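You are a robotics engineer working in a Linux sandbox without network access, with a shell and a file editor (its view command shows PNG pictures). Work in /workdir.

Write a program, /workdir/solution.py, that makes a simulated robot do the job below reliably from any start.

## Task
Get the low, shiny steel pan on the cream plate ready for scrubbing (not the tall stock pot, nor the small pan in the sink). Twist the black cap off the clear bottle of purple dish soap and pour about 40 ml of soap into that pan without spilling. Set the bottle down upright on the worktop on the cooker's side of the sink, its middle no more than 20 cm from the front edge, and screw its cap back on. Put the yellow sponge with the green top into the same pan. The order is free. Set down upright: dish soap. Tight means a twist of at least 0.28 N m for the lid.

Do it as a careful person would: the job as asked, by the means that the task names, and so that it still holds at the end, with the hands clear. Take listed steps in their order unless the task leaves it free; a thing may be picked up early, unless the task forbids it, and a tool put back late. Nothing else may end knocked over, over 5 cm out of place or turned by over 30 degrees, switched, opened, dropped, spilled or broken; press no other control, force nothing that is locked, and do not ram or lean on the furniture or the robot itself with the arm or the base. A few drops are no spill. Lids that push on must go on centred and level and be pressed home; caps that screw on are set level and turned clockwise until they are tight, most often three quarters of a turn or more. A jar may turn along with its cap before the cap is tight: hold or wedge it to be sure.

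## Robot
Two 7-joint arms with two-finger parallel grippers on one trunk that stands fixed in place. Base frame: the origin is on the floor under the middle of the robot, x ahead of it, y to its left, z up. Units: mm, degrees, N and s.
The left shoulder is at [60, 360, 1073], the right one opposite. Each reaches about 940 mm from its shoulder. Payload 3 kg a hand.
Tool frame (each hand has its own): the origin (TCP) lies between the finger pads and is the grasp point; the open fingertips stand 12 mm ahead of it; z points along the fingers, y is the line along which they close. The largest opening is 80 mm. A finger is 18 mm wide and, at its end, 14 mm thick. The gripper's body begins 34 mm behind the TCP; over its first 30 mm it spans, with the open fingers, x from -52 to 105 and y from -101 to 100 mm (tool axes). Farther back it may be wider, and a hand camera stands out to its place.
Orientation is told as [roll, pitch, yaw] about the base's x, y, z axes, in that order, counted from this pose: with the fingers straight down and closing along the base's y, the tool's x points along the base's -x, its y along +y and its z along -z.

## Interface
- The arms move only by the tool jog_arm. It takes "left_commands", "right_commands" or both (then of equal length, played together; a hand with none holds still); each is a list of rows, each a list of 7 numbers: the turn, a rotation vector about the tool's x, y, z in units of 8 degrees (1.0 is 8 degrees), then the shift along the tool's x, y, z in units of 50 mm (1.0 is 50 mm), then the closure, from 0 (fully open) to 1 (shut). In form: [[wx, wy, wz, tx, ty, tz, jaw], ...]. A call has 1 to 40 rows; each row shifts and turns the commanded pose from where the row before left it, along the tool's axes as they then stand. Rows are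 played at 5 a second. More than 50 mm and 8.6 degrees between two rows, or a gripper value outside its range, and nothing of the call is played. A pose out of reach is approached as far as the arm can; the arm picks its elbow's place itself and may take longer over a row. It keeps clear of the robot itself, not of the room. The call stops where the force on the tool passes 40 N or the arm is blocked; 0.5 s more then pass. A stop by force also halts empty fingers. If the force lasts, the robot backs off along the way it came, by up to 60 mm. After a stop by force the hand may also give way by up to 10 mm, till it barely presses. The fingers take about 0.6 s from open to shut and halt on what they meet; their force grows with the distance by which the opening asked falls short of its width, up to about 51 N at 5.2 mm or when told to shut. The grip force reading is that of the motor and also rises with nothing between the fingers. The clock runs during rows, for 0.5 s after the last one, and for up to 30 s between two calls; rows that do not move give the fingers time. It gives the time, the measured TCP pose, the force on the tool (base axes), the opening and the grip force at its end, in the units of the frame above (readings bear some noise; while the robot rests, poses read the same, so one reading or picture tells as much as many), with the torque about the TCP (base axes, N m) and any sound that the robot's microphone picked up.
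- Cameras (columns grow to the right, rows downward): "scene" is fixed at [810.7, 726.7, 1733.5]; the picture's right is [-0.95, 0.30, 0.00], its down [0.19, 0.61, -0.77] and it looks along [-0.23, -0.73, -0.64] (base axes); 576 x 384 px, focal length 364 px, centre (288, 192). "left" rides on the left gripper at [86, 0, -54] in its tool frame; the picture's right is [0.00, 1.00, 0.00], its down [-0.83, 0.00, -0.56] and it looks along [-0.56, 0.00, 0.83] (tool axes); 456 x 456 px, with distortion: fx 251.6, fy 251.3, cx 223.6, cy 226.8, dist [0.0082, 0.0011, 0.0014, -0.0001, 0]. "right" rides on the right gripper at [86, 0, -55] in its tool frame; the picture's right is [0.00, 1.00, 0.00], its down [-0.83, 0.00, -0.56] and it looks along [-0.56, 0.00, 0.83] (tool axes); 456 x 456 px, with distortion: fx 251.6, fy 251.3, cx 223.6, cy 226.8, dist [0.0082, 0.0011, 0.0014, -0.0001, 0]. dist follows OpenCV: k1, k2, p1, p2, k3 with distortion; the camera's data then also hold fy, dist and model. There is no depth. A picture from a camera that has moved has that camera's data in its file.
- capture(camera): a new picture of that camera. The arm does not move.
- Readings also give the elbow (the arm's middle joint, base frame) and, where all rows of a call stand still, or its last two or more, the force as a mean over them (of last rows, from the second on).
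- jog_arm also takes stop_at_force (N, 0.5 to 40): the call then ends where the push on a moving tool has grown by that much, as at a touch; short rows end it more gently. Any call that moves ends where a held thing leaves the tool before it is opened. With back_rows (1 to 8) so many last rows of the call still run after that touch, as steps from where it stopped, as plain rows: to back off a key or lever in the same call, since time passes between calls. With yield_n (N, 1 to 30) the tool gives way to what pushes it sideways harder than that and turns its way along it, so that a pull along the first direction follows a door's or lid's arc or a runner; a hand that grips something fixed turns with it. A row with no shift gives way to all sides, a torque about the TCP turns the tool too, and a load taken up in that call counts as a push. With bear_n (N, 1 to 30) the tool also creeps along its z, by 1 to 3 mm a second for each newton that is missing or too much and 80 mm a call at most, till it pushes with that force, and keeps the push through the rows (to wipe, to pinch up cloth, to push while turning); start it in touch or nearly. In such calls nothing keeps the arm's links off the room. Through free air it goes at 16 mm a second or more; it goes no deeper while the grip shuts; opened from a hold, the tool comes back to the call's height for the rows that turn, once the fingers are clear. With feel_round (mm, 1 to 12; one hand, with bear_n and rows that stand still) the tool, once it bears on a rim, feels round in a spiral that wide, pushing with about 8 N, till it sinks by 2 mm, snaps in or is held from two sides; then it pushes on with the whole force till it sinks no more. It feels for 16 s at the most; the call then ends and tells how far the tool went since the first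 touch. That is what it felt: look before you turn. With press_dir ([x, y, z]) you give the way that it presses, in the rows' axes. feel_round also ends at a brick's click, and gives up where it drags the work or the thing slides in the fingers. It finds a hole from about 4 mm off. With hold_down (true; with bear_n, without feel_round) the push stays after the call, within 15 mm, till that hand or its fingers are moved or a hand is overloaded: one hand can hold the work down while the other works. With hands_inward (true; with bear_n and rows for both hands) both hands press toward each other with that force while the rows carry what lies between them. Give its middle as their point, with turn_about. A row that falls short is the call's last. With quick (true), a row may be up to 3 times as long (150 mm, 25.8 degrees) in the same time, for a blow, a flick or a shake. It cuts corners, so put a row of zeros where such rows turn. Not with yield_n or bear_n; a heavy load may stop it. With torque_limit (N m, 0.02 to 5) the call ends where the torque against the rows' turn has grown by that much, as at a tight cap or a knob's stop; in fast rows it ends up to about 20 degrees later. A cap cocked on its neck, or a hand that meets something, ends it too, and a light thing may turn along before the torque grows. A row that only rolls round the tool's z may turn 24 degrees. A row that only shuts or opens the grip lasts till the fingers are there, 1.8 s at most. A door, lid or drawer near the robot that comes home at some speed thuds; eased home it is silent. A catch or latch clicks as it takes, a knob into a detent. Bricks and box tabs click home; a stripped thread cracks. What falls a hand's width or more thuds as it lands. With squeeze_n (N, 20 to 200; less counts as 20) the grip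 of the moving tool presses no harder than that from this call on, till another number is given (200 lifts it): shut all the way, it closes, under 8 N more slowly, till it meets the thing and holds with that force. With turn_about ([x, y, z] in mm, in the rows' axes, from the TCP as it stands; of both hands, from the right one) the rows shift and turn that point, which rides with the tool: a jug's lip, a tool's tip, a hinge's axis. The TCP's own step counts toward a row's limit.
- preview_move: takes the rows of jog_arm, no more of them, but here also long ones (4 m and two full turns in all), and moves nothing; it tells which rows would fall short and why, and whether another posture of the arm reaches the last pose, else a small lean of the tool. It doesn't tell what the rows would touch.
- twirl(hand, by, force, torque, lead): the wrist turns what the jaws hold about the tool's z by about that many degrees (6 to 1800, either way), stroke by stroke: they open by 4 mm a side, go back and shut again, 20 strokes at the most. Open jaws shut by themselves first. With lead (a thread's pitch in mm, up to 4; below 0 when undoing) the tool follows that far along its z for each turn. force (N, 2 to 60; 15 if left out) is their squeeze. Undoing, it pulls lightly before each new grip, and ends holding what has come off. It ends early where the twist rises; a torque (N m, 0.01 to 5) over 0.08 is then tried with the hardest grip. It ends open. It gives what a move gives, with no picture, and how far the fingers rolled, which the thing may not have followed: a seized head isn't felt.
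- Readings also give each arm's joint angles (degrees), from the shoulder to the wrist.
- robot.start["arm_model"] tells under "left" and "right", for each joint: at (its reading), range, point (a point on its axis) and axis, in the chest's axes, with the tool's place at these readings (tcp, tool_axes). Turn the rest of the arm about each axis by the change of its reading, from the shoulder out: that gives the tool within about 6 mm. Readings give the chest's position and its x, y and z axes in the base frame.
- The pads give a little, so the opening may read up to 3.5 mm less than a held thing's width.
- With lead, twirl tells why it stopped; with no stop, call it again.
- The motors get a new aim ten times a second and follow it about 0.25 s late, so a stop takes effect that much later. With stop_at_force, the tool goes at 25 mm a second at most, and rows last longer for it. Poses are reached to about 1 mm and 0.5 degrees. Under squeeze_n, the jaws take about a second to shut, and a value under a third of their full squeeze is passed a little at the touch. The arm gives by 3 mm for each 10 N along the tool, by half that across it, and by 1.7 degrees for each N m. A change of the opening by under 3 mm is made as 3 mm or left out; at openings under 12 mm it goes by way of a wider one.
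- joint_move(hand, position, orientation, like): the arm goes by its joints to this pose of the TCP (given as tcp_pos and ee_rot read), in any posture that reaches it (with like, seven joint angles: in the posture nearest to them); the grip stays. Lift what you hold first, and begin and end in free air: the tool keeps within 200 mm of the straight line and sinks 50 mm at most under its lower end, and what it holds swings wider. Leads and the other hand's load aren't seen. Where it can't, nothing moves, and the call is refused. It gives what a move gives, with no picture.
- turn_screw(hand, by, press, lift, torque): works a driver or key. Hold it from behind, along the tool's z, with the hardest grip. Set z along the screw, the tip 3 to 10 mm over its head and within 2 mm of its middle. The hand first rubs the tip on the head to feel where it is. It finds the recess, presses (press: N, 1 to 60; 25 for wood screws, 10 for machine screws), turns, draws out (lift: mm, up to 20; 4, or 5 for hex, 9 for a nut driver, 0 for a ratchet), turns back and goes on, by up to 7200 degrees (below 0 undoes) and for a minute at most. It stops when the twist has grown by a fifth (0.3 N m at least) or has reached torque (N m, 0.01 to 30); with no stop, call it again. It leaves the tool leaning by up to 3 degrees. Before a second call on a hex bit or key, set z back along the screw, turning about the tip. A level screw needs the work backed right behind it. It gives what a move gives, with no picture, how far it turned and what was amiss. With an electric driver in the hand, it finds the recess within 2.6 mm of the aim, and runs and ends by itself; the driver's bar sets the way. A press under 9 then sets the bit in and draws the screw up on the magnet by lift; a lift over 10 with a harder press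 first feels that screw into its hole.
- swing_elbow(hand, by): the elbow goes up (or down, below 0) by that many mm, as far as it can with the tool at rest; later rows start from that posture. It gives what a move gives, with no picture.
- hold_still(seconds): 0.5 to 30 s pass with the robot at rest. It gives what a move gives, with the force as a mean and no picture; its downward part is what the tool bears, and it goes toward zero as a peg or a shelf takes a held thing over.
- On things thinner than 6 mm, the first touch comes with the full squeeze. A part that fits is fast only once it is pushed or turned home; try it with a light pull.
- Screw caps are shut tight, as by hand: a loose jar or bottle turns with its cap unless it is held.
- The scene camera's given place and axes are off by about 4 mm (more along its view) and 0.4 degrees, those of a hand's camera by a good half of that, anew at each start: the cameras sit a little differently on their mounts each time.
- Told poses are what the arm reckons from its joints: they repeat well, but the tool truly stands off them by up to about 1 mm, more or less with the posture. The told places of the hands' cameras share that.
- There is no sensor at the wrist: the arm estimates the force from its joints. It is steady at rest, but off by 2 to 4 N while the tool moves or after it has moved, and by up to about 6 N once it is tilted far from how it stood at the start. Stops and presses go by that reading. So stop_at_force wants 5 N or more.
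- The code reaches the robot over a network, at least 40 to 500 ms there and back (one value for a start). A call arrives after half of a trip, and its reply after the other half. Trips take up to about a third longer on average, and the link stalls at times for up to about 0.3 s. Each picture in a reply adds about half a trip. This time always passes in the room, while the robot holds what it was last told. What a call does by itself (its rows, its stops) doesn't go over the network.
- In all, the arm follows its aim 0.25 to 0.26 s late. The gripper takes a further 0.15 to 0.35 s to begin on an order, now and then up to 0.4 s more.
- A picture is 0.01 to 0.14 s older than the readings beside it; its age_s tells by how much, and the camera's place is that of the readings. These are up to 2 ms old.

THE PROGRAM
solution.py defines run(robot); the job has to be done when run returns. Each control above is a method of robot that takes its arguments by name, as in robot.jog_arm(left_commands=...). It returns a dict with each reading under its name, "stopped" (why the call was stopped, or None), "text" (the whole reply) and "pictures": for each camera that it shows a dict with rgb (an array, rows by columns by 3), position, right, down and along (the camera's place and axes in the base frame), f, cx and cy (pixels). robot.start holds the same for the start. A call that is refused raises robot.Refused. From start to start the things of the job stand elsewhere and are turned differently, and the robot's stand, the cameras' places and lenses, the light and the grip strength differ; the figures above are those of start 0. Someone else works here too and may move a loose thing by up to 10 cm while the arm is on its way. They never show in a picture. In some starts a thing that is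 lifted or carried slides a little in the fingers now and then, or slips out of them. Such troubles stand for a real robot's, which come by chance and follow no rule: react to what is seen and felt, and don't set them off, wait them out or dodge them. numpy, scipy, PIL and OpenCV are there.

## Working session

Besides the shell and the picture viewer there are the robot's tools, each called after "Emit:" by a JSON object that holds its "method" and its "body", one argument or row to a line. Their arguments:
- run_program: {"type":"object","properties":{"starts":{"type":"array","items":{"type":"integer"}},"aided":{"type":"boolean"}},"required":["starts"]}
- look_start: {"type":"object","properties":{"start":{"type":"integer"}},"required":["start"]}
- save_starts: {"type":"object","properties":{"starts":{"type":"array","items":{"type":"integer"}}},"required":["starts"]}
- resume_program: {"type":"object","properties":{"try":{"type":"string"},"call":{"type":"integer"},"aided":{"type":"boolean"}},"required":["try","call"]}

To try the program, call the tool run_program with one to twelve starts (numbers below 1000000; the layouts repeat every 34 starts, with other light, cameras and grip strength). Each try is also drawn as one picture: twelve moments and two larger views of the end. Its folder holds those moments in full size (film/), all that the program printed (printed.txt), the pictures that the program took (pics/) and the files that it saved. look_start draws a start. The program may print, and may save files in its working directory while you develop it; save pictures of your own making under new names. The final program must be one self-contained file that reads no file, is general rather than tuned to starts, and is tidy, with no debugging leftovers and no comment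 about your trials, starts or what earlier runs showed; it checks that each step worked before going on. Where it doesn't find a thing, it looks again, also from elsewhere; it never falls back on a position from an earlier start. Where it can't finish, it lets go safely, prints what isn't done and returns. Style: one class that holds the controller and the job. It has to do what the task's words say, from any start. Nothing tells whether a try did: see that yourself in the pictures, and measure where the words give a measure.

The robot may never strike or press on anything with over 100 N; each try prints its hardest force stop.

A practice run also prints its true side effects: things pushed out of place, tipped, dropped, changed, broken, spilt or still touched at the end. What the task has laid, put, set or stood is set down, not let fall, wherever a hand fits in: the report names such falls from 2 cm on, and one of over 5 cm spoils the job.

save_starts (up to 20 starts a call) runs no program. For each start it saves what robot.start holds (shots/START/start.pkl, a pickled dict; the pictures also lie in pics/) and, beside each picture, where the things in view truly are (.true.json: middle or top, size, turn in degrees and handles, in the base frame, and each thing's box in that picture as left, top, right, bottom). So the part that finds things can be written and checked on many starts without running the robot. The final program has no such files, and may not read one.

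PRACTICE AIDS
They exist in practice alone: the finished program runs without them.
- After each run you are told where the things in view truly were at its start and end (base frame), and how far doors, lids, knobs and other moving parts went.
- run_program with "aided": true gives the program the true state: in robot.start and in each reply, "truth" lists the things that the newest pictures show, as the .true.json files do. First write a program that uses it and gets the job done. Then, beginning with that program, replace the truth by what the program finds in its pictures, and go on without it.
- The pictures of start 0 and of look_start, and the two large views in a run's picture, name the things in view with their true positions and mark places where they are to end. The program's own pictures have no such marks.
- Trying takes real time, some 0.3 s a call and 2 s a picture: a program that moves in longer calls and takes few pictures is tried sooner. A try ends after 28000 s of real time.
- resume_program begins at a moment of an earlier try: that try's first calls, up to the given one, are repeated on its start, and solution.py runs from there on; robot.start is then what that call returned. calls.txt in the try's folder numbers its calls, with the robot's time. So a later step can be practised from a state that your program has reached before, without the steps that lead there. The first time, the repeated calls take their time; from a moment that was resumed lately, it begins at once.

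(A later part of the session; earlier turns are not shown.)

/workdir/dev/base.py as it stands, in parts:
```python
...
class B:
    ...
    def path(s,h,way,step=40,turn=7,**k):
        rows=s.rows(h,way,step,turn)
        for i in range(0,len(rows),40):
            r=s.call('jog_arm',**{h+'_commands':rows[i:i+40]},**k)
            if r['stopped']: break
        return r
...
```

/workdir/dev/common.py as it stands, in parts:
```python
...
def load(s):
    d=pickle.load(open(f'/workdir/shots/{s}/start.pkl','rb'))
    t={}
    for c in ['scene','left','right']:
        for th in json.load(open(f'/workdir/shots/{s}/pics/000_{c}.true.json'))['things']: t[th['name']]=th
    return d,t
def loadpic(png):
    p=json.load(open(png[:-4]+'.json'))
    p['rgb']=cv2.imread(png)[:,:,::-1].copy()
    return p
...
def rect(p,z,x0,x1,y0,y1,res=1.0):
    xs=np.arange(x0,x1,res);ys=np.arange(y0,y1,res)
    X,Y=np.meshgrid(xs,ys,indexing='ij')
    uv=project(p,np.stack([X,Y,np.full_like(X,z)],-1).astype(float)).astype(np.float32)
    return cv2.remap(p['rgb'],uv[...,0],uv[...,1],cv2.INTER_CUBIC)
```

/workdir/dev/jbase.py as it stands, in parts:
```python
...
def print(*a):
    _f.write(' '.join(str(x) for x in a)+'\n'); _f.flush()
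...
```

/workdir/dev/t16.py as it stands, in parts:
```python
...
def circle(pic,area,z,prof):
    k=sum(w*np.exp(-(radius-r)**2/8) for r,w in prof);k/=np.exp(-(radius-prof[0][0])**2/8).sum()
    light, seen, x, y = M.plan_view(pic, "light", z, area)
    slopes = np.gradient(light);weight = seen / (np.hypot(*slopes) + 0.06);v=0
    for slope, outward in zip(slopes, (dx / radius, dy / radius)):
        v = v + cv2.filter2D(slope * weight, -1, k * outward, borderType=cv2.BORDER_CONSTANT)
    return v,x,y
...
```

Emit:
{"method": "run_program", "body": {
  "starts": [70006,71231,72457,73649,74874,76065,77290,78515,79706,80932,82157]
}}

```text
start 70006: the program ran to its end; ended at 295 s after 133 calls; force stops 0; side effects: none; picture: runs/046_start70006/film.png
truly, at the start (base frame, mm): dish soap bottle middle [580.0, -180.0, 1051.0], turned -90.0 degrees; steel pan middle [795.0, 37.0, 956.0], turned -90.0 degrees; sink bench top [560.0, 80.0, 900.0], turned -90.0 degrees; sponge middle [503.0, 159.0, 916.0]; lid middle [580.0, -180.0, 1189.0], turned -90.0 degrees
truly, at the end (base frame, mm): dish soap bottle middle [541.0, -184.0, 1051.0], turned -83.0 degrees; steel pan middle [795.0, 37.0, 956.0], turned -90.0 degrees; sink bench top [560.0, 80.0, 900.0], turned -90.0 degrees; sponge middle [780.0, 42.0, 930.0]; lid middle [541.0, -184.0, 1190.0], turned -173.0 degrees; spoon middle [625.0, -10.0, 904.0], turned -70.0 degrees; stock pot middle [810.0, 328.0, 1047.0], turned -46.0 degrees; dinner plate middle [793.0, 34.0, 912.0], turned -90.0 degrees; dinner plate middle [795.0, 302.0, 919.0], turned -90.0 degrees; dinner plate middle [795.0, 302.0, 912.0], turned -90.0 degrees
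truly, parts that move: cold tap turns from 0 (shut) to 90 (open) degrees: 0 at the start, 0 to 0 on the way, 0 at the end; tap spout turns from -70 (shut) to 70 (open) degrees: 22 at the start, 22 to 22 on the way, 22 at the end; sink window lock turns from 0 (shut) to 90 (open) degrees: 0 at the start, 0 to 0 on the way, 0 at the end
Poured 38 ml.

start 71231: the program ran to its end; ended at 296 s after 123 calls; force stops 0; side effects: sponge was let fall 2 cm into its place; picture: runs/046_start71231/film.png
truly, at the start (base frame, mm): dish soap bottle middle [622.0, -126.0, 1051.0], turned 69.0 degrees; steel pan middle [845.0, 87.0, 956.0], turned -90.0 degrees; sink bench top [610.0, 130.0, 900.0], turned -90.0 degrees; sponge middle [563.0, 147.0, 916.0]; lid middle [622.0, -126.0, 1189.0], turned 69.0 degrees
truly, at the end (base frame, mm): dish soap bottle middle [590.0, -134.0, 1051.0], turned 105.0 degrees; steel pan middle [845.0, 87.0, 956.0], turned -90.0 degrees; sink bench top [610.0, 130.0, 900.0], turned -90.0 degrees; sponge middle [834.0, 90.0, 931.0]; lid middle [590.0, -134.0, 1190.0], turned 16.0 degrees; spoon middle [675.0, 40.0, 904.0], turned -70.0 degrees; stock pot middle [860.0, 378.0, 1047.0], turned -46.0 degrees; dinner plate middle [843.0, 84.0, 912.0], turned -90.0 degrees; dinner plate middle [845.0, 352.0, 919.0], turned -90.0 degrees; dinner plate middle [845.0, 352.0, 912.0], turned -90.0 degrees
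truly, parts that move: cold tap turns from 0 (shut) to 90 (open) degrees: 0 at the start, 0 to 0 on the way, 0 at the end; tap spout turns from -70 (shut) to 70 (open) degrees: 22 at the start, 22 to 22 on the way, 22 at the end; sink window lock turns from 0 (shut) to 90 (open) degrees: 0 at the start, 0 to 0 on the way, 0 at the end
Poured 42 ml.

start 72457: the program ran to its end; ended at 237 s after 109 calls; force stops 0; side effects: none; picture: runs/046_start72457/film.png
truly, at the start (base frame, mm): dish soap bottle middle [661.0, -173.0, 1051.0], turned -101.0 degrees; steel pan middle [895.0, 37.0, 956.0], turned -90.0 degrees; sink bench top [660.0, 80.0, 900.0], turned -90.0 degrees; sponge middle [601.0, 45.0, 916.0]; lid middle [661.0, -173.0, 1189.0], turned -101.0 degrees
truly, at the end (base frame, mm): dish soap bottle middle [627.0, -182.0, 1051.0], turned -75.0 degrees; steel pan middle [895.0, 37.0, 956.0], turned -90.0 degrees; sink bench top [660.0, 80.0, 900.0], turned -90.0 degrees; sponge middle [883.0, 44.0, 931.0]; spoon middle [725.0, -10.0, 904.0], turned -70.0 degrees; stock pot middle [910.0, 328.0, 1047.0], turned -46.0 degrees; dinner plate middle [893.0, 34.0, 912.0], turned -90.0 degrees; dinner plate middle [895.0, 302.0, 919.0], turned -90.0 degrees; dinner plate middle [895.0, 302.0, 912.0], turned -90.0 degrees
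truly, parts that move: cold tap turns from 0 (shut) to 90 (open) degrees: 0 at the start, 0 to 0 on the way, 0 at the end; tap spout turns from -70 (shut) to 70 (open) degrees: 22 at the start, 22 to 22 on the way, 22 at the end; sink window lock turns from 0 (shut) to 90 (open) degrees: 0 at the start, 0 to 0 on the way, 0 at the end
Not done: pouring the soap (the right hand did not arrive (stopped in row 5 (right hand): the held thing left the tool; the commanded pose is now the measured one)).
Not done: screwing the cap on (the cap is no longer in the hand).

start 73649: the program ran to its end; ended at 310 s after 145 calls; force stops 0; side effects: none; picture: runs/046_start73649/film.png
truly, at the start (base frame, mm): dish soap bottle middle [630.0, -180.0, 1051.0], turned -90.0 degrees; steel pan middle [845.0, 37.0, 956.0], turned -90.0 degrees; sink bench top [610.0, 80.0, 900.0], turned -90.0 degrees; sponge middle [546.0, 152.0, 916.0]; lid middle [630.0, -180.0, 1189.0], turned -90.0 degrees
truly, at the end (base frame, mm): dish soap bottle middle [588.0, -181.0, 1051.0], turned -73.0 degrees; steel pan middle [845.0, 37.0, 956.0], turned -90.0 degrees; sink bench top [610.0, 80.0, 900.0], turned -90.0 degrees; sponge middle [826.0, 41.0, 930.0]; lid middle [588.0, -181.0, 1190.0], turned -150.0 degrees; spoon middle [675.0, -10.0, 904.0], turned -70.0 degrees; stock pot middle [860.0, 328.0, 1047.0], turned -46.0 degrees; dinner plate middle [843.0, 34.0, 912.0], turned -90.0 degrees; dinner plate middle [845.0, 302.0, 919.0], turned -90.0 degrees; dinner plate middle [845.0, 302.0, 912.0], turned -90.0 degrees
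truly, parts that move: cold tap turns from 0 (shut) to 90 (open) degrees: 0 at the start, 0 to 0 on the way, 0 at the end; pot cupboard door turns from 0 (shut) to 100 (open) degrees: 0 at the start, 0 to 0 on the way, 0 at the end
Poured 38 ml.

start 74874: the program ran to its end; ended at 284 s after 125 calls; force stops 0; side effects: sponge was let fall 2 cm into its place; picture: runs/046_start74874/film.png
truly, at the start (base frame, mm): dish soap bottle middle [630.0, -180.0, 1051.0], turned -90.0 degrees; steel pan middle [845.0, 37.0, 956.0], turned -90.0 degrees; sink bench top [610.0, 80.0, 900.0], turned -90.0 degrees; sponge middle [549.0, 187.0, 916.0]; lid middle [630.0, -180.0, 1189.0], turned -90.0 degrees
truly, at the end (base frame, mm): dish soap bottle middle [586.0, -183.0, 1051.0], turned -76.0 degrees; steel pan middle [845.0, 37.0, 956.0], turned -90.0 degrees; sink bench top [610.0, 80.0, 900.0], turned -90.0 degrees; sponge middle [831.0, 41.0, 930.0]; lid middle [586.0, -183.0, 1190.0], turned -172.0 degrees; spoon middle [675.0, -10.0, 904.0], turned -70.0 degrees; stock pot middle [860.0, 328.0, 1047.0], turned -46.0 degrees; dinner plate middle [843.0, 34.0, 912.0], turned -90.0 degrees; dinner plate middle [845.0, 302.0, 919.0], turned -90.0 degrees; dinner plate middle [845.0, 302.0, 912.0], turned -90.0 degrees
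truly, parts that move: cold tap turns from 0 (shut) to 90 (open) degrees: 0 at the start, 0 to 0 on the way, 0 at the end; pot cupboard door turns from 0 (shut) to 100 (open) degrees: 0 at the start, 0 to 0 on the way, 0 at the end
Poured 40 ml.

start 76065: the program ran to its end; ended at 325 s after 146 calls; force stops 0; side effects: sponge was let fall 2 cm into its place; picture: runs/046_start76065/film.png
truly, at the start (base frame, mm): dish soap bottle middle [680.0, -130.0, 1051.0], turned -90.0 degrees; steel pan middle [895.0, 87.0, 956.0], turned -90.0 degrees; sink bench top [660.0, 130.0, 900.0], turned -90.0 degrees; sponge middle [596.0, 76.0, 916.0]; lid middle [680.0, -130.0, 1189.0], turned -90.0 degrees
truly, at the end (base frame, mm): dish soap bottle middle [636.0, -137.0, 1051.0], turned -74.0 degrees; steel pan middle [895.0, 87.0, 956.0], turned -90.0 degrees; sink bench top [660.0, 130.0, 900.0], turned -90.0 degrees; sponge middle [884.0, 91.0, 931.0]; lid middle [636.0, -137.0, 1190.0], turned -153.0 degrees; spoon middle [725.0, 40.0, 904.0], turned -70.0 degrees; stock pot middle [910.0, 378.0, 1047.0], turned -46.0 degrees; dinner plate middle [893.0, 84.0, 912.0], turned -90.0 degrees; dinner plate middle [895.0, 352.0, 919.0], turned -90.0 degrees; dinner plate middle [895.0, 352.0, 912.0], turned -90.0 degrees
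truly, parts that move: cold tap turns from 0 (shut) to 90 (open) degrees: 0 at the start, 0 to 0 on the way, 0 at the end; tap spout turns from -70 (shut) to 70 (open) degrees: 22 at the start, 22 to 22 on the way, 22 at the end; sink window lock turns from 0 (shut) to 90 (open) degrees: 0 at the start, 0 to 0 on the way, 0 at the end
Poured 37 ml.

start 77290: the program ran to its end; ended at 318 s after 137 calls; force stops 0; side effects: none; picture: runs/046_start77290/film.png
truly, at the start (base frame, mm): dish soap bottle middle [580.0, -230.0, 1051.0], turned -90.0 degrees; steel pan middle [795.0, -13.0, 956.0], turned -90.0 degrees; sink bench top [560.0, 30.0, 900.0], turned -90.0 degrees; sponge middle [506.0, 16.0, 916.0]; lid middle [580.0, -230.0, 1189.0], turned -90.0 degrees
truly, at the end (base frame, mm): dish soap bottle middle [539.0, -239.0, 1051.0], turned -75.0 degrees; steel pan middle [795.0, -13.0, 956.0], turned -90.0 degrees; sink bench top [560.0, 30.0, 900.0], turned -90.0 degrees; sponge middle [788.0, -10.0, 931.0]; lid middle [539.0, -239.0, 1190.0], turned -160.0 degrees; stock pot middle [810.0, 278.0, 1047.0], turned -46.0 degrees; spoon middle [625.0, -60.0, 904.0], turned -70.0 degrees; dinner plate middle [793.0, -16.0, 912.0], turned -90.0 degrees; dinner plate middle [795.0, 252.0, 919.0], turned -90.0 degrees; dinner plate middle [795.0, 252.0, 912.0], turned -90.0 degrees
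truly, parts that move: cold tap turns from 0 (shut) to 90 (open) degrees: 0 at the start, 0 to 0 on the way, 0 at the end
Poured 41 ml.

start 78515: the program ran to its end; ended at 310 s after 125 calls; force stops 0; side effects: none; picture: runs/046_start78515/film.png
truly, at the start (base frame, mm): dish soap bottle middle [680.0, -130.0, 1051.0], turned -90.0 degrees; steel pan middle [895.0, 87.0, 956.0], turned -90.0 degrees; sink bench top [660.0, 130.0, 900.0], turned -90.0 degrees; sponge middle [589.0, 117.0, 916.0]; lid middle [680.0, -130.0, 1189.0], turned -90.0 degrees
truly, at the end (base frame, mm): dish soap bottle middle [634.0, -137.0, 1051.0], turned -75.0 degrees; steel pan middle [895.0, 87.0, 956.0], turned -90.0 degrees; sink bench top [660.0, 130.0, 900.0], turned -90.0 degrees; sponge middle [888.0, 90.0, 931.0]; lid middle [634.0, -137.0, 1189.0], turned -165.0 degrees; spoon middle [725.0, 40.0, 904.0], turned -70.0 degrees; stock pot middle [910.0, 378.0, 1047.0], turned -46.0 degrees; dinner plate middle [893.0, 84.0, 912.0], turned -90.0 degrees; dinner plate middle [895.0, 352.0, 919.0], turned -90.0 degrees; dinner plate middle [895.0, 352.0, 912.0], turned -90.0 degrees
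truly, parts that move: cold tap turns from 0 (shut) to 90 (open) degrees: 0 at the start, 0 to 0 on the way, 0 at the end
Poured 39 ml.

start 79706: the program ran to its end; ended at 349 s after 146 calls; force stops 0; side effects: sponge was let fall 2 cm into its place; picture: runs/046_start79706/film.png
truly, at the start (base frame, mm): dish soap bottle middle [580.0, -130.0, 1051.0], turned -90.0 degrees; steel pan middle [795.0, 87.0, 956.0], turned -90.0 degrees; sink bench top [560.0, 130.0, 900.0], turned -90.0 degrees; sponge middle [495.0, 186.0, 916.0]; lid middle [580.0, -130.0, 1189.0], turned -90.0 degrees
truly, at the end (base frame, mm): dish soap bottle middle [539.0, -136.0, 1051.0], turned -75.0 degrees; steel pan middle [795.0, 87.0, 956.0], turned -90.0 degrees; sink bench top [560.0, 130.0, 900.0], turned -90.0 degrees; sponge middle [776.0, 92.0, 930.0]; lid middle [539.0, -136.0, 1189.0], turned -160.0 degrees; spoon middle [625.0, 40.0, 904.0], turned -70.0 degrees; stock pot middle [810.0, 378.0, 1047.0], turned -46.0 degrees; dinner plate middle [793.0, 84.0, 912.0], turned -90.0 degrees; dinner plate middle [795.0, 352.0, 919.0], turned -90.0 degrees; dinner plate middle [795.0, 352.0, 912.0], turned -90.0 degrees
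truly, parts that move: cold tap turns from 0 (shut) to 90 (open) degrees: 0 at the start, 0 to 0 on the way, 0 at the end; pot cupboard door turns from 0 (shut) to 100 (open) degrees: 0 at the start, 0 to 0 on the way, 0 at the end
Poured 43 ml.

start 80932: the program ran to its end; ended at 269 s after 120 calls; force stops 0; side effects: sponge was let fall 2 cm into its place; picture: runs/046_start80932/film.png
truly, at the start (base frame, mm): dish soap bottle middle [630.0, -130.0, 1051.0], turned -90.0 degrees; steel pan middle [845.0, 87.0, 956.0], turned -90.0 degrees; sink bench top [610.0, 130.0, 900.0], turned -90.0 degrees; sponge middle [543.0, 218.0, 916.0]; lid middle [630.0, -130.0, 1189.0], turned -90.0 degrees
truly, at the end (base frame, mm): dish soap bottle middle [582.0, -133.0, 1051.0], turned -73.0 degrees; steel pan middle [845.0, 87.0, 956.0], turned -90.0 degrees; sink bench top [610.0, 130.0, 900.0], turned -90.0 degrees; sponge middle [832.0, 91.0, 930.0]; lid middle [582.0, -133.0, 1189.0], turned -163.0 degrees; spoon middle [675.0, 40.0, 904.0], turned -70.0 degrees; stock pot middle [860.0, 378.0, 1047.0], turned -46.0 degrees; dinner plate middle [843.0, 84.0, 912.0], turned -90.0 degrees; dinner plate middle [845.0, 352.0, 919.0], turned -90.0 degrees; dinner plate middle [845.0, 352.0, 912.0], turned -90.0 degrees
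truly, parts that move: cold tap turns from 0 (shut) to 90 (open) degrees: 0 at the start, 0 to 0 on the way, 0 at the end
Poured 38 ml.

start 82157: the program ran to its end; ended at 267 s after 119 calls; force stops 0; side effects: sponge was let fall 2 cm into its place; picture: runs/046_start82157/film.png
truly, at the start (base frame, mm): dish soap bottle middle [580.0, -180.0, 1051.0], turned -90.0 degrees; steel pan middle [795.0, 37.0, 956.0], turned -90.0 degrees; sink bench top [560.0, 80.0, 900.0], turned -90.0 degrees; sponge middle [509.0, 291.0, 916.0]; lid middle [580.0, -180.0, 1189.0], turned -90.0 degrees
truly, at the end (base frame, mm): dish soap bottle middle [538.0, -185.0, 1051.0], turned -77.0 degrees; steel pan middle [795.0, 37.0, 956.0], turned -90.0 degrees; sink bench top [560.0, 80.0, 900.0], turned -90.0 degrees; sponge middle [778.0, 41.0, 930.0]; lid middle [538.0, -185.0, 1190.0], turned -164.0 degrees; spoon middle [625.0, -10.0, 904.0], turned -70.0 degrees; stock pot middle [810.0, 328.0, 1047.0], turned -46.0 degrees; dinner plate middle [793.0, 34.0, 912.0], turned -90.0 degrees; dinner plate middle [795.0, 302.0, 919.0], turned -90.0 degrees; dinner plate middle [795.0, 302.0, 912.0], turned -90.0 degrees
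truly, parts that move: cold tap turns from 0 (shut) to 90 (open) degrees: 0 at the start, 0 to 0 on the way, 0 at the end; tap spout turns from -70 (shut) to 70 (open) degrees: 22 at the start, 22 to 22 on the way, 22 at the end; sink window lock turns from 0 (shut) to 90 (open) degrees: 0 at the start, 0 to 0 on the way, 0 at the end
Poured 37 ml.
```

```bash
cd /workdir && cat runs/046_start72457/calls.txt | cut -c1-260 && ls runs/046_start72457/pics runs/046_start72457/film runs/046_start72457
```

```text
1 3.3 s jog_arm
2 5.7 s jog_arm
3 6.8 s jog_arm
4 7.1 s capture
5 10.4 s jog_arm
6 10.6 s capture
7 12.3 s jog_arm
8 14.7 s jog_arm
9 16.9 s jog_arm
10 18.8 s jog_arm
11 20.4 s jog_arm
12 22.0 s jog_arm
13 23.1 s jog_arm
14 25.5 s jog_arm
15 25.8 s capture
16 29.0 s jog_arm
17 29.3 s capture
18 34.2 s jog_arm
19 34.5 s capture
20 38.3 s jog_arm
21 42.8 s joint_move
22 44.4 s jog_arm
23 46.1 s jog_arm
24 47.3 s jog_arm
25 47.6 s capture
26 49.6 s jog_arm
27 51.3 s jog_arm
28 53.2 s jog_arm
29 54.1 s jog_arm
30 54.4 s capture
31 56.5 s jog_arm
32 58.8 s jog_arm
33 91.0 s twirl
34 92.8 s jog_arm
35 98.8 s jog_arm
36 99.0 s capture
37 101.7 s jog_arm
38 103.3 s jog_arm
39 105.8 s jog_arm
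40 111.2 s jog_arm
41 111.4 s capture
42 115.5 s jog_arm
43 115.8 s capture
44 117.8 s jog_arm
45 120.1 s hold_still
46 120.3 s capture
47 122.3 s jog_arm
48 124.5 s hold_still
49 124.8 s capture
50 126.7 s jog_arm
51 129.0 s hold_still
52 129.2 s capture
53 131.1 s jog_arm
54 133.4 s hold_still
55 133.6 s capture
56 135.7 s jog_arm
57 138.0 s hold_still
58 138.2 s capture
59 140.2 s jog_arm
60 142.4 s hold_still
61 142.7 s capture
62 144.6 s jog_arm
63 146.8 s hold_still
64 147.1 s capture
65 149.0 s jog_arm
66 151.3 s hold_still
67 151.5 s capture
68 153.5 s jog_arm
69 155.7 s hold_still
70 156.0 s capture
71 158.0 s jog_arm
72 160.3 s hold_still
73 160.5 s capture
74 162.6 s jog_arm
75 164.8 s hold_still
76 165.1 s capture
77 166.3 s jog_arm
78 169.1 s hold_still
79 172.6 s jog_arm
80 177.5 s jog_arm
81 180.5 s jog_arm
82 184.7 s jog_arm
83 186.9 s jog_arm
84 188.6 s jog_arm
85 188.9 s capture
86 191.2 s jog_arm
87 193.0 s jog_arm
88 193.2 s capture
89 195.1 s jog_arm
90 197.7 s jog_arm
91 199.2 s jog_arm
92 200.2 s jog_arm
93 202.2 s jog_arm
94 206.2 s joint_move
95 208.3 s jog_arm
96 208.6 s capture
97 209.8 s jog_arm
98 212.2 s jog_arm
99 213.6 s jog_arm
100 215.3 s jog_arm
101 215.6 s capture
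102 222.9 s jog_arm
103 223.2 s capture
104 225.1 s jog_arm
105 229.1 s jog_arm
106 231.1 s jog_arm
107 233.4 s jog_arm
108 233.6 s capture
109 236.7 s jog_arm
runs/046_start72457:
calls.txt
film
film.png
pics
printed.txt
solution.py

runs/046_start72457/film:
00_0s.png
01_12s.png
02_34s.png
03_50s.png
04_91s.png
05_111s.png
06_125s.png
07_147s.png
08_165s.png
09_189s.png
10_223s.png
11_237s.png

runs/046_start72457/pics:
000_left.json
000_left.png
000_right.json
000_right.png
000_scene.json
000_scene.png
005_right.json
005_right.png
007_right.json
007_right.png
019_right.json
019_right.png
021_right.json
021_right.png
024_right.json
024_right.png
031_right.json
031_right.png
037_right.json
037_right.png
046_right.json
046_right.png
052_right.json
052_right.png
055_right.json
055_right.png
059_right.json
059_right.png
063_right.json
063_right.png
066_right.json
066_right.png
070_right.json
070_right.png
073_right.json
073_right.png
077_right.json
077_right.png
081_right.json
081_right.png
084_right.json
084_right.png
088_right.json
088_right.png
091_right.json
091_right.png
095_right.json
095_right.png
106_right.json
106_right.png
109_right.json
109_right.png
118_left.json
118_left.png
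124_left.json
124_left.png
127_left.json
127_left.png
132_left.json
132_left.png
```

View /workdir/runs/046_start72457/film.png

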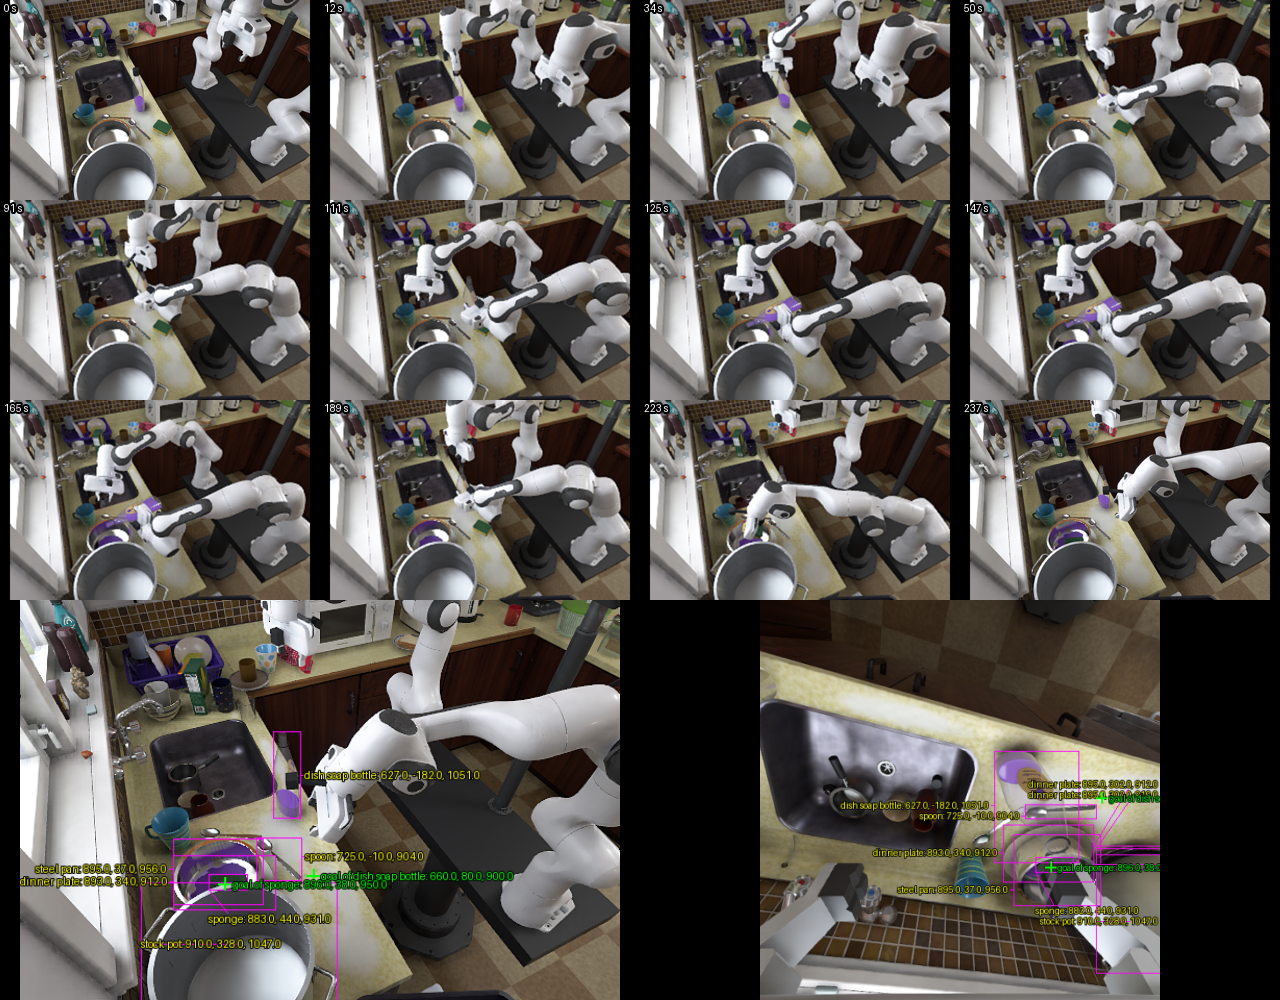

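```bash
cd /workdir && python -c "
from PIL import Image
import glob
n=['046','052','055','070','095','106','109']
ims=[Image.open(f'runs/046_start72457/pics/{k}_right.png') for k in n]
W=Image.new('RGB',(456*4,456*2))
for i,im in enumerate(ims): W.paste(im,((i%4)*456,(i//4)*456))
im=Image.open('runs/046_start72457/film/11_237s.png'); print(im.size)
W.paste(im.resize((456,304)),(3*456,456))
W.save('dev/look_a.png')
"; ls dev; cat dev/mk.sh; cat dev/final.py; cat dev/ed.py
```

```text
(640, 400)
base.py
c.png
common.py
crop.py
e1.py
e2.py
e3.py
e4.py
e5.py
e6.py
e7.py
ed.py
final.py
final_v1.py
final_v2.py
hook.py
jbase.py
kin.py
lg.sh
look_a.png
m1.png
m2.png
main.py
main_c4.py
main_v1.py
main_v2.py
mk.sh
mont.py
op.sh
pv.py
r.py
sheet.png
sm.sh
t1.py
t10.py
t11.py
t12.py
t13.py
t14.py
t15.py
t16.py
t17.py
t18.py
t19.py
t2.py
t20.py
t21.py
t22.py
t23.py
t24.py
t25.py
t26.py
t27.py
t28.py
t3.py
t4.py
t5.py
t6.py
t7.py
t8.py
t9.py
tab.py
tile.py
v.py
verify.py
vis.py
x1.py
x2.py
x3.py
x4.py
x5.py
x6.py
#!/bin/sh
cd /workdir/dev; cat main.py hook.py $1 > ../solution.py; python -c "import ast;ast.parse(open('../solution.py').read())"
import re
s=open('/workdir/dev/main.py').read()
s=s.replace('''    def note(self, *words):
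        pass

''','')
s=re.sub(r'(?m)^ *self\.note\(.*\)\n','',s)
assert 'note' not in s
compile(s,'x','exec');open('/workdir/solution.py','w').write(s)
class Ed:
    def __init__(s,f='/workdir/dev/main.py'): s.f=f;s.s=open(f).read()
    def rep(s,a,b,new):
        if s.s.count(a)!=1: print('!!! REP',s.s.count(a),a);return
        i=s.s.index(a);j=s.s.index(b,i) if b else len(s.s);s.s=s.s[:i]+new+s.s[j:];s.w()
    def sub(s,a,b):
        if s.s.count(a)!=1: print('!!! SUB',s.s.count(a),a);return
        s.s=s.s.replace(a,b);s.w()
    def w(s): open(s.f,'w').write(s.s)
e=Ed();rep=e.rep;sub=e.sub
```

View /workdir/dev/look_a.png

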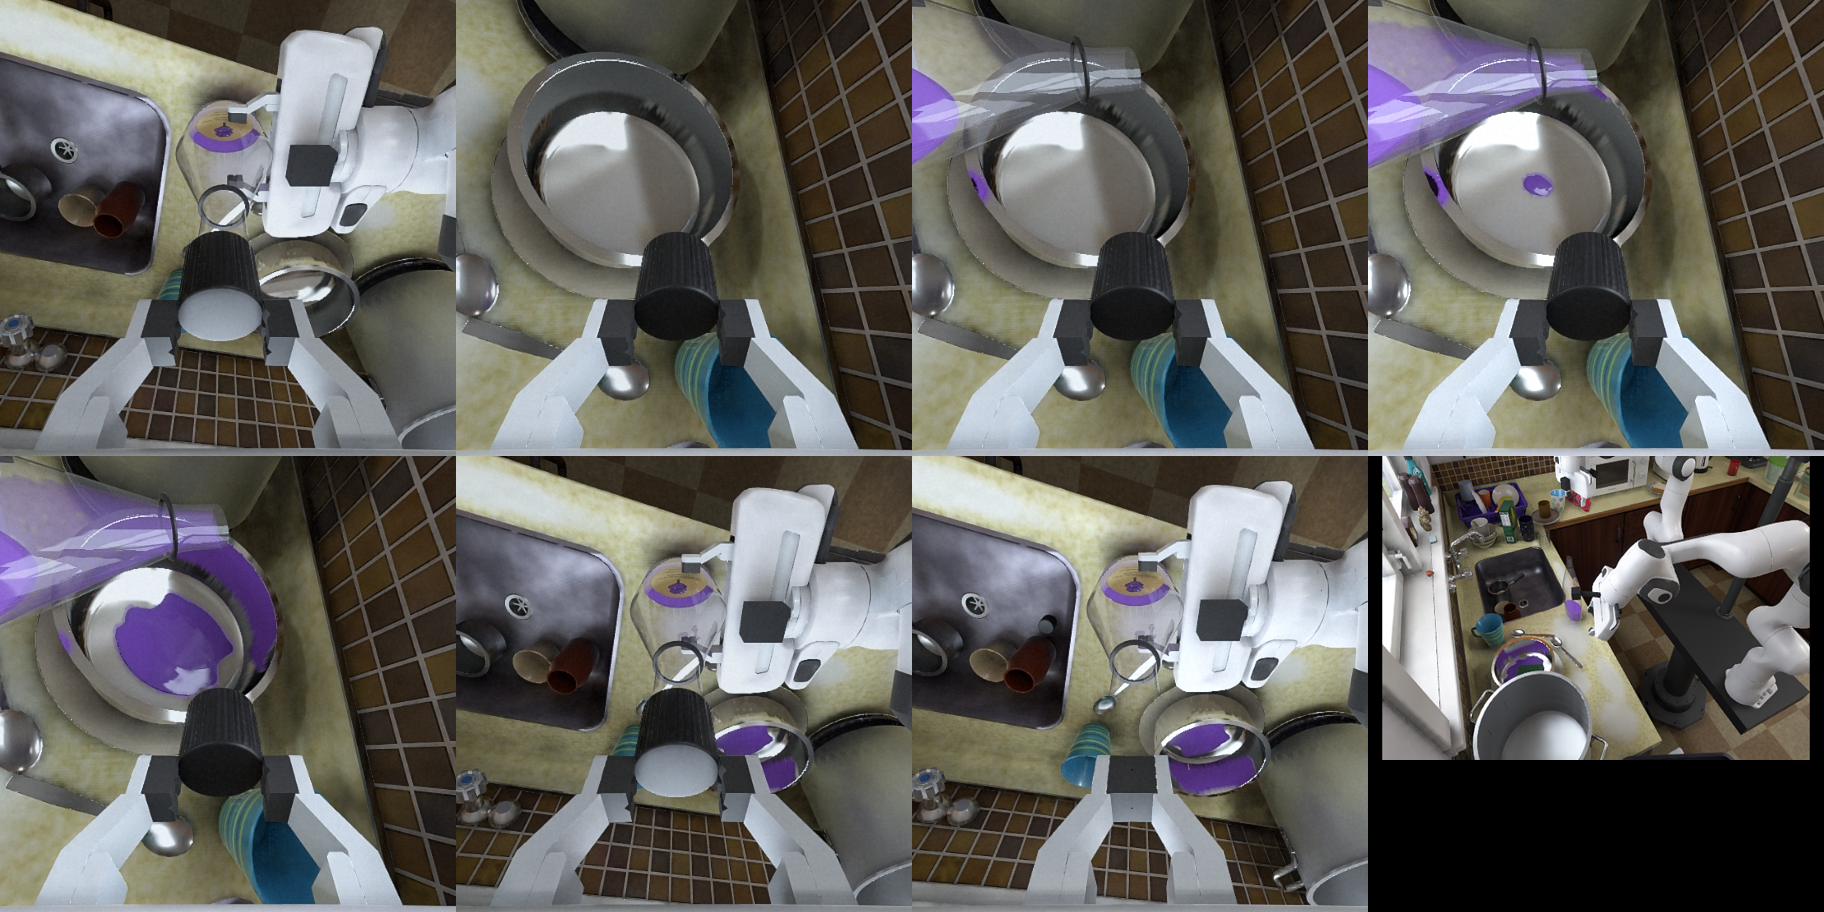

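```bash
cd /workdir; echo ----; cat dev/hook.py; echo ----; grep -l "left the tool" runs/*/printed.txt; ls runs | wc -l; diff dev/main.py solution.py
```

```text
----


# ---- dev only
import re as _re, traceback as _tb
np.set_printoptions(precision=2,suppress=True,linewidth=200)
_log=open('log.txt','w')
def _p(*a): _log.write(' '.join(f'{x:.2f}' if isinstance(x,(float,np.floating)) else str(x) for x in a)+'\n');_log.flush()
class Dev(SoapJob):
    n=0;k=0;truth={};prev={}
    def note(s,*a): _p('      ',*a)
    def call(s,c,**k):
        import sys
        f=sys._getframe(1)
        while f.f_code.co_name in('play','move','reach','shift','grip','look','change_posture','twirl'): f=f.f_back
        r=SoapJob.call(s,c,**k);s.n+=1
        for t in r.get('truth') or []: s.truth[t['name']]=t
        h=k.get('hand') or k.get('camera') or ('right' if 'right_commands' in k else 'left');st=s.state
        heard=_re.findall(r'heard: (.*)',r['text'])
        if c=='capture':
            s.k+=1;_p(f'[{s.n}] {f.f_code.co_name} capture {h} #{s.k}')
            import pickle;pickle.dump(dict(pic=dict(r['pictures'][h]),truth=dict(s.truth),last={a:b for a,b in st.items() if a not in('pictures','truth','text')},mount=s.mount_error[h],pan=s.pan,bottle=s.bottle),open(f'c{s.k:03d}_{h}_{f.f_code.co_name}.pkl','wb'))
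        elif c!='hold_still': _p(f"[{s.n}] {f.f_code.co_name} {c} {h[0]} t={st['time_s']} p={st[h+'_tcp_pos']} r={st[h+'_ee_rot']} F={st[h+'_force']} o={st[h+'_opening']} q={np.round(st[h+'_joint angles']).astype(int)}",'!! '+str(r['stopped'])[:200] if r['stopped'] else '','HEARD '+str(heard) if heard else '')
        if c=='twirl': _p('      ',_re.findall(r'(fingers rolled.*|strokes.*)',r['text']))
        if c=='capture' or r['stopped']:
            for n,t in s.truth.items():
                if n not in('dish soap bottle','lid','sponge','steel pan'): continue
                v=(t.get('centre'),t.get('yaw'),t.get('tilt'))
                if v!=s.prev.get(n): s.prev[n]=v;_p('          truth',n,*v)
        return r
def run(robot):
    job=Dev(robot)
    try: job.work()
    except Exception as e:
        _p(_tb.format_exc());print('FAILED',repr(e)[:300])
    print('t',job.state['time_s'],'calls',job.n,'pics',job.k)
----
runs/046_start72457/printed.txt
153
161,163d160
<     def note(self, *words):
<         pass
< 
272d268
<         self.note("pan", x[best], y[best], score[best])
297d292
<         self.note("edges", front, front_strength, sink, sink_strength)
328d322
<         self.note("soap", fit, quality)
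338d331
<         self.note("yaw", fit, quality)
351d343
<         self.note("level", fit, quality)
371d362
<         self.note("cap", middle, quality)
386d376
<         self.note("held cap", fit, quality, known is not None and score(known))
399d388
<         self.note("collar", xy, quality)
415d403
<         self.note("sponge", sorted(found)[:2])
423d410
<         self.note("in pan", sum((sample(pic[colour], pixels) > least).mean() for colour, least in SPONGE_COLOURS.items()))
430d416
<         self.note("holds", sample(pic["yellow"], pixels)[:7])
491d476
<         self.note("mount", fit, matrix @ fit - seen)
626d610
<             self.note("proud", self.pose("right")[0] - shut)
645d628
<             self.note("shut", self.shut_cap_height)
718d700
<             self.note("dip", self.dip_depth, self.poured, self.puddle_volume(pic))
756d737
<             self.note("PUDDLE", self.poured)
758d738
<                 self.note("GONE", (self.full_level - level) * ML_PER_MM)
```

```bash
cd /workdir && cat runs/046_start72457/pics/109_right.json; ls runs/046_start72457/pics | head -3; ls shots | head -50; ls shots/0 shots/0/pics 2>/dev/null; cat shots/$(ls shots | head -1)/pics/*right*.true.json | head -80; cat dev/verify.py; cat dev/common.py; cat dev/x6.py
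```

```text
{"position": [544.4, -204.9, 1315.9], "right": [-0.2595, 0.9657, 0.0011], "down": [0.7967, 0.2134, 0.5655], "along": [0.5458, 0.1476, -0.8248], "f": 251.6, "cx": 223.6, "cy": 226.8, "fy": 251.3, "dist": [0.0082, 0.0011, 0.0014, -0.0001, 0], "model": "radial", "age_s": 0.043}000_left.json
000_left.png
000_right.json
0
1
10
11
12
13
14
15
16
17
18
19
2
20
21
22
23
24
25
26
27
28
29
3
30
31
32
33
34
35
36
37
38
39
4
5
6
7
8
9
shots/0:
pics
start.pkl

shots/0/pics:
000_left.json
000_left.png
000_left.true.json
000_right.json
000_right.png
000_right.true.json
000_scene.json
000_scene.png
000_scene.true.json
{"time_s": 0.0, "things": [{"name": "dish soap bottle", "centre": [580.0, -180.0, 1051.0], "size": [99.0, 61.0, 303.0], "yaw": -90.0, "tilt": 0, "foot_top_z": [900.0, 1203.0], "box": [233, 180, 295, 286]}, {"name": "steel pan", "centre": [795.0, 37.0, 956.0], "size": [208.0, 203.0, 92.0], "yaw": -90.0, "tilt": 2, "foot_top_z": [906.0, 1007.0], "box": [293, 238, 398, 321]}, {"name": "sink bench", "top": [560.0, 80.0, 900.0], "size": [600.0, 180.0], "yaw": -90.0}, {"name": "sponge", "centre": [503.0, 159.0, 916.0], "corners": [[546.0, 191.0, 929.0], [490.0, 211.0, 917.0], [460.0, 127.0, 903.0], [516.0, 107.0, 917.0]], "top_z": 932.0, "box": [397, 135, 458, 183]}, {"name": "lid", "centre": [580.0, -180.0, 1189.0], "size": [34.0, 34.0, 34.0], "yaw": -90.0, "tilt": 0, "foot_top_z": [1172.0, 1206.0], "box": [264, 277, 295, 316]}]}import sys,glob,json,re
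import numpy as np,cv2
sys.path.insert(0,'/workdir')
from solution import *
class R: start={'right_ee_rot':[0,0,0],'right_tcp_pos':[0,0,0]}
job=SoapJob(R());job.mount_error['right']=np.zeros(3)
rows=[]
for d in sorted(glob.glob(f'/workdir/runs/{sys.argv[1]}_*')):
    lv=[];tiles=[];dips=[];left=[]
    for f in sorted(glob.glob(d+'/pics/*.json')):
        if '000_' in f or 'true' in f: continue
        c=json.load(open(f));im=cv2.imread(f[:-5]+'.png');c['rgb']=im[...,::-1]
        if 'left' in f: left.append(im);continue
        z=c['position'][2]
        if z<1030:
            pic=job.develop('right',c)
            ax=hand_axes(75,45);foot=at_height(pic['position']-ax@[86,0,-55]-[-25,-150,118],900)
            lv.append(job.find_level(pic,foot));tiles.append(im)
        elif z<1230: dips.append(im)
    print(d[-10:],np.round([l or -1 for l in lv],1),'ml',round((lv[0]-lv[-1])*ML_PER_MM,1),open(d+'/printed.txt').read().strip())
    t=[tiles[0],tiles[-1],dips[-1],left[-1]]
    rows.append(np.hstack([cv2.resize(x,(228,228),interpolation=cv2.INTER_AREA) for x in t]))
if len(rows)%2: rows.append(0*rows[0])
h=len(rows)//2
cv2.imwrite('/workdir/dev/sheet.png',np.hstack([np.vstack(rows[:h]),np.vstack(rows[h:])]))
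import cv2,json,pickle,numpy as np
def load(s):
    d=pickle.load(open(f'/workdir/shots/{s}/start.pkl','rb'))
    t={}
    for c in ['scene','left','right']:
        for th in json.load(open(f'/workdir/shots/{s}/pics/000_{c}.true.json'))['things']: t[th['name']]=th
    return d,t
def loadpic(png):
    p=json.load(open(png[:-4]+'.json'))
    p['rgb']=cv2.imread(png)[:,:,::-1].copy()
    return p
def project(p,P):
    P=np.asarray(P,float)-np.array(p['position'])
    x=P@np.array(p['right']);y=P@np.array(p['down']);z=P@np.array(p['along'])
    z=np.where(z>1,z,1e-3)
    x=x/z;y=y/z
    if 'dist' in p:
        k1,k2,p1,p2,k3=p['dist']; r2=np.minimum(x*x+y*y,4)
        g=1+k1*r2+k2*r2*r2+k3*r2**3
        x,y=x*g+2*p1*x*y+p2*(r2+2*x*x),y*g+p1*(r2+2*y*y)+2*p2*x*y
    return np.stack([p['f']*x+p['cx'],p.get('fy',p['f'])*y+p['cy']],-1)
def rect(p,z,x0,x1,y0,y1,res=1.0):
    xs=np.arange(x0,x1,res);ys=np.arange(y0,y1,res)
    X,Y=np.meshgrid(xs,ys,indexing='ij')
    uv=project(p,np.stack([X,Y,np.full_like(X,z)],-1).astype(float)).astype(np.float32)
    return cv2.remap(p['rgb'],uv[...,0],uv[...,1],cv2.INTER_CUBIC)
class Dev2(Dev):
    done=False
    def pour(s):
        Dev.pour(s)
        if not s.done:
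            s.done=True;print('displaced set-down')
            s.move('left',s.side_pose(s.spot,up=20),s.side_pose(s.spot+[-4,-34,0],up=20),step=10)
            s.move("left", s.side_pose(s.spot+[-4,-34,0], up=-6), step=3, stop_at_force=10)
def run(robot):
    job=Dev2(robot)
    try: job.work()
    except Exception as e:
        _p(_tb.format_exc());print('FAILED',repr(e)[:300])
def _unscrew(s):
    Dev.unscrew(s)
    print('sunk cap')
    p=s.bottle[0]+CAP_GRIP*UP;a=hand_axes(CAP_YAW)
    s.move('right',(p+40*UP,a));s.move('right',(p+5*UP,a),step=3,stop_at_force=6)
    s.grip('right',.4);s.move('right',(p+18*UP,a),step=5);s.grip('right',1);s.move('right',(p+70*UP,a),step=8)
Dev2.unscrew=_unscrew
```

```bash
cd /workdir && cat > dev/t29.py <<'E'
import sys; sys.path.insert(0,'/workdir/dev')
from common import *
tiles=[]
for s in (0,5):
    d,t=load(s)
    print(s,t['dish soap bottle']['centre'],t['steel pan']['centre'])
    px,py=t['steel pan']['centre'][:2]
    for c in ('right','left'):
        p=loadpic(f'/workdir/shots/{s}/pics/000_{c}.png')
        ox,oy=px-795,py-37
        im=rect(p,902,400+ox,1000+ox,-450+oy,150+oy,1.0)[...,::-1].copy()
        for x in range(400,1000,50):
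            cv2.line(im,(0,x-400),(12,x-400),(0,0,255));cv2.putText(im,str(x),(14,x-396),0,.35,(0,0,255))
        for y in range(-450,150,50):
            cv2.line(im,(y+450,0),(y+450,12),(0,0,255));cv2.putText(im,str(y),(y+438,24),0,.35,(0,0,255))
        cv2.circle(im,(-180+450,540-400),5,(0,255,0),-1)
        cv2.circle(im,(-215+450,690-400),17,(255,0,0),1)
        tiles.append(im)
cv2.imwrite('/workdir/dev/look_a.png',np.vstack([np.hstack(tiles[:2]),np.hstack(tiles[2:])]))
E
python dev/t29.py; cat dev/kin.py | head -60; cat dev/lg.sh
```

```text
0 [580.0, -180.0, 1051.0] [795.0, 37.0, 956.0]
5 [630.0, -180.0, 1051.0] [845.0, 37.0, 956.0]
from common import *
from scipy.spatial.transform import Rotation as Rot
class Arm:
    def __init__(s,m,chest):
        s.at=np.array(m['at']);s.rng=np.array(m['range']);s.pt=np.array(m['point'])+chest;s.ax=np.array(m['axis']);s.ax/=np.linalg.norm(s.ax,axis=1)[:,None]
        s.tcp=np.array(m['tcp'])+chest; s.R=Rot.from_matrix(np.array(m['tool_axes']).T).as_matrix()
    def fk(s,q):
        R=np.eye(3);t=np.zeros(3);P=[];A=[]
        for i in range(7):
            p=R@s.pt[i]+t;a=R@s.ax[i];P.append(p);A.append(a)
            k=s.ax[i];th=np.radians(q[i]-s.at[i]);K=np.array([[0,-k[2],k[1]],[k[2],0,-k[0]],[-k[1],k[0],0]])
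            Ri=np.eye(3)+np.sin(th)*K+(1-np.cos(th))*K@K
            t=t+R@(s.pt[i]-Ri@s.pt[i]);R=R@Ri
        return R@s.tcp+t,R@s.R,np.array(P),np.array(A)
    def ik(s,p,R,q0,it=80,null=0.0):
        q=np.array(q0,float);mid=s.rng.mean(1);half=(s.rng[:,1]-s.rng[:,0])/2
        for k in range(it):
            pp,RR,P,A=s.fk(q)
            e=np.r_[(p-pp)/300,Rot.from_matrix(R@RR.T).as_rotvec()]
            J=np.vstack([np.cross(A,pp-P).T/300,A.T])
            Ji=J.T@np.linalg.inv(J@J.T+1e-4*np.eye(6))
            dq=Ji@e
            if null and k<it-15:
                u=(q-mid)/half
                dq+=(np.eye(7)-Ji@J)@(-null*u**5/half*100)
            n=np.abs(dq).max()
            if n>.3:dq*=.3/n
            q=np.clip(q+np.degrees(dq),s.rng[:,0],s.rng[:,1])
            if not null and np.abs(e).max()<1e-4:break
        pp,RR,P,A=s.fk(q)
        return q,np.linalg.norm(p-pp)+300*np.linalg.norm(Rot.from_matrix(R@RR.T).as_rotvec())
    def margin(s,q): return np.minimum(q-s.rng[:,0],s.rng[:,1]-q).min()
d,_=load(0)
ARM={h:Arm(d['arm_model'][h],np.array(d['chest position'])) for h in ('left','right')}
def frame(z,x):
    z=np.array(z,float);z/=np.linalg.norm(z);x=np.array(x,float);x-=z*(x@z);x/=np.linalg.norm(x)
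    return np.column_stack([x,np.cross(z,x),z])
def rot(v,deg): 
    v=np.array(v,float);return Rot.from_rotvec(v/np.linalg.norm(v)*np.radians(deg)).as_matrix()
def sols(h,p,R,n=25,null=.3,seed=0):
    a=ARM[h];rs=np.random.RandomState(seed);out=[]
    for i in range(n):
        q,e=a.ik(np.array(p,float),R,a.at+rs.randn(7)*50,null=null)
        if e<1 and not any(np.abs(q-o).max()<15 for o in out): out.append(q)
    return sorted(out,key=lambda q:-a.margin(q))
if __name__=='__main__':
    np.set_printoptions(precision=0,suppress=True,linewidth=200)
    for h,yaws in (('left',[-90,-60,-45,-20,0]),('right',[0,20,45,60,90])):
      for yaw in yaws:
        for up in (1,-1):
            z=np.array([np.cos(np.radians(yaw)),np.sin(np.radians(yaw)),0])
            R=frame(z,[0,0,up])
            S=sols(h,np.array([590,-130,1020])-18*z,R,n=12)
            print(h,yaw,'cam',up)
            for q in S[:3]: print('    ',q,'m',round(ARM[h].margin(q)),'elbow',ARM[h].fk(q)[2][3],'wrist',ARM[h].fk(q)[2][4])
#!/bin/sh
cut -c1-${2:-230} /workdir/runs/$1/log.txt | sed 's/ F=\[[^]]*\]//; s/jog_arm //; s/ q=\[[^]]*\]//'
```

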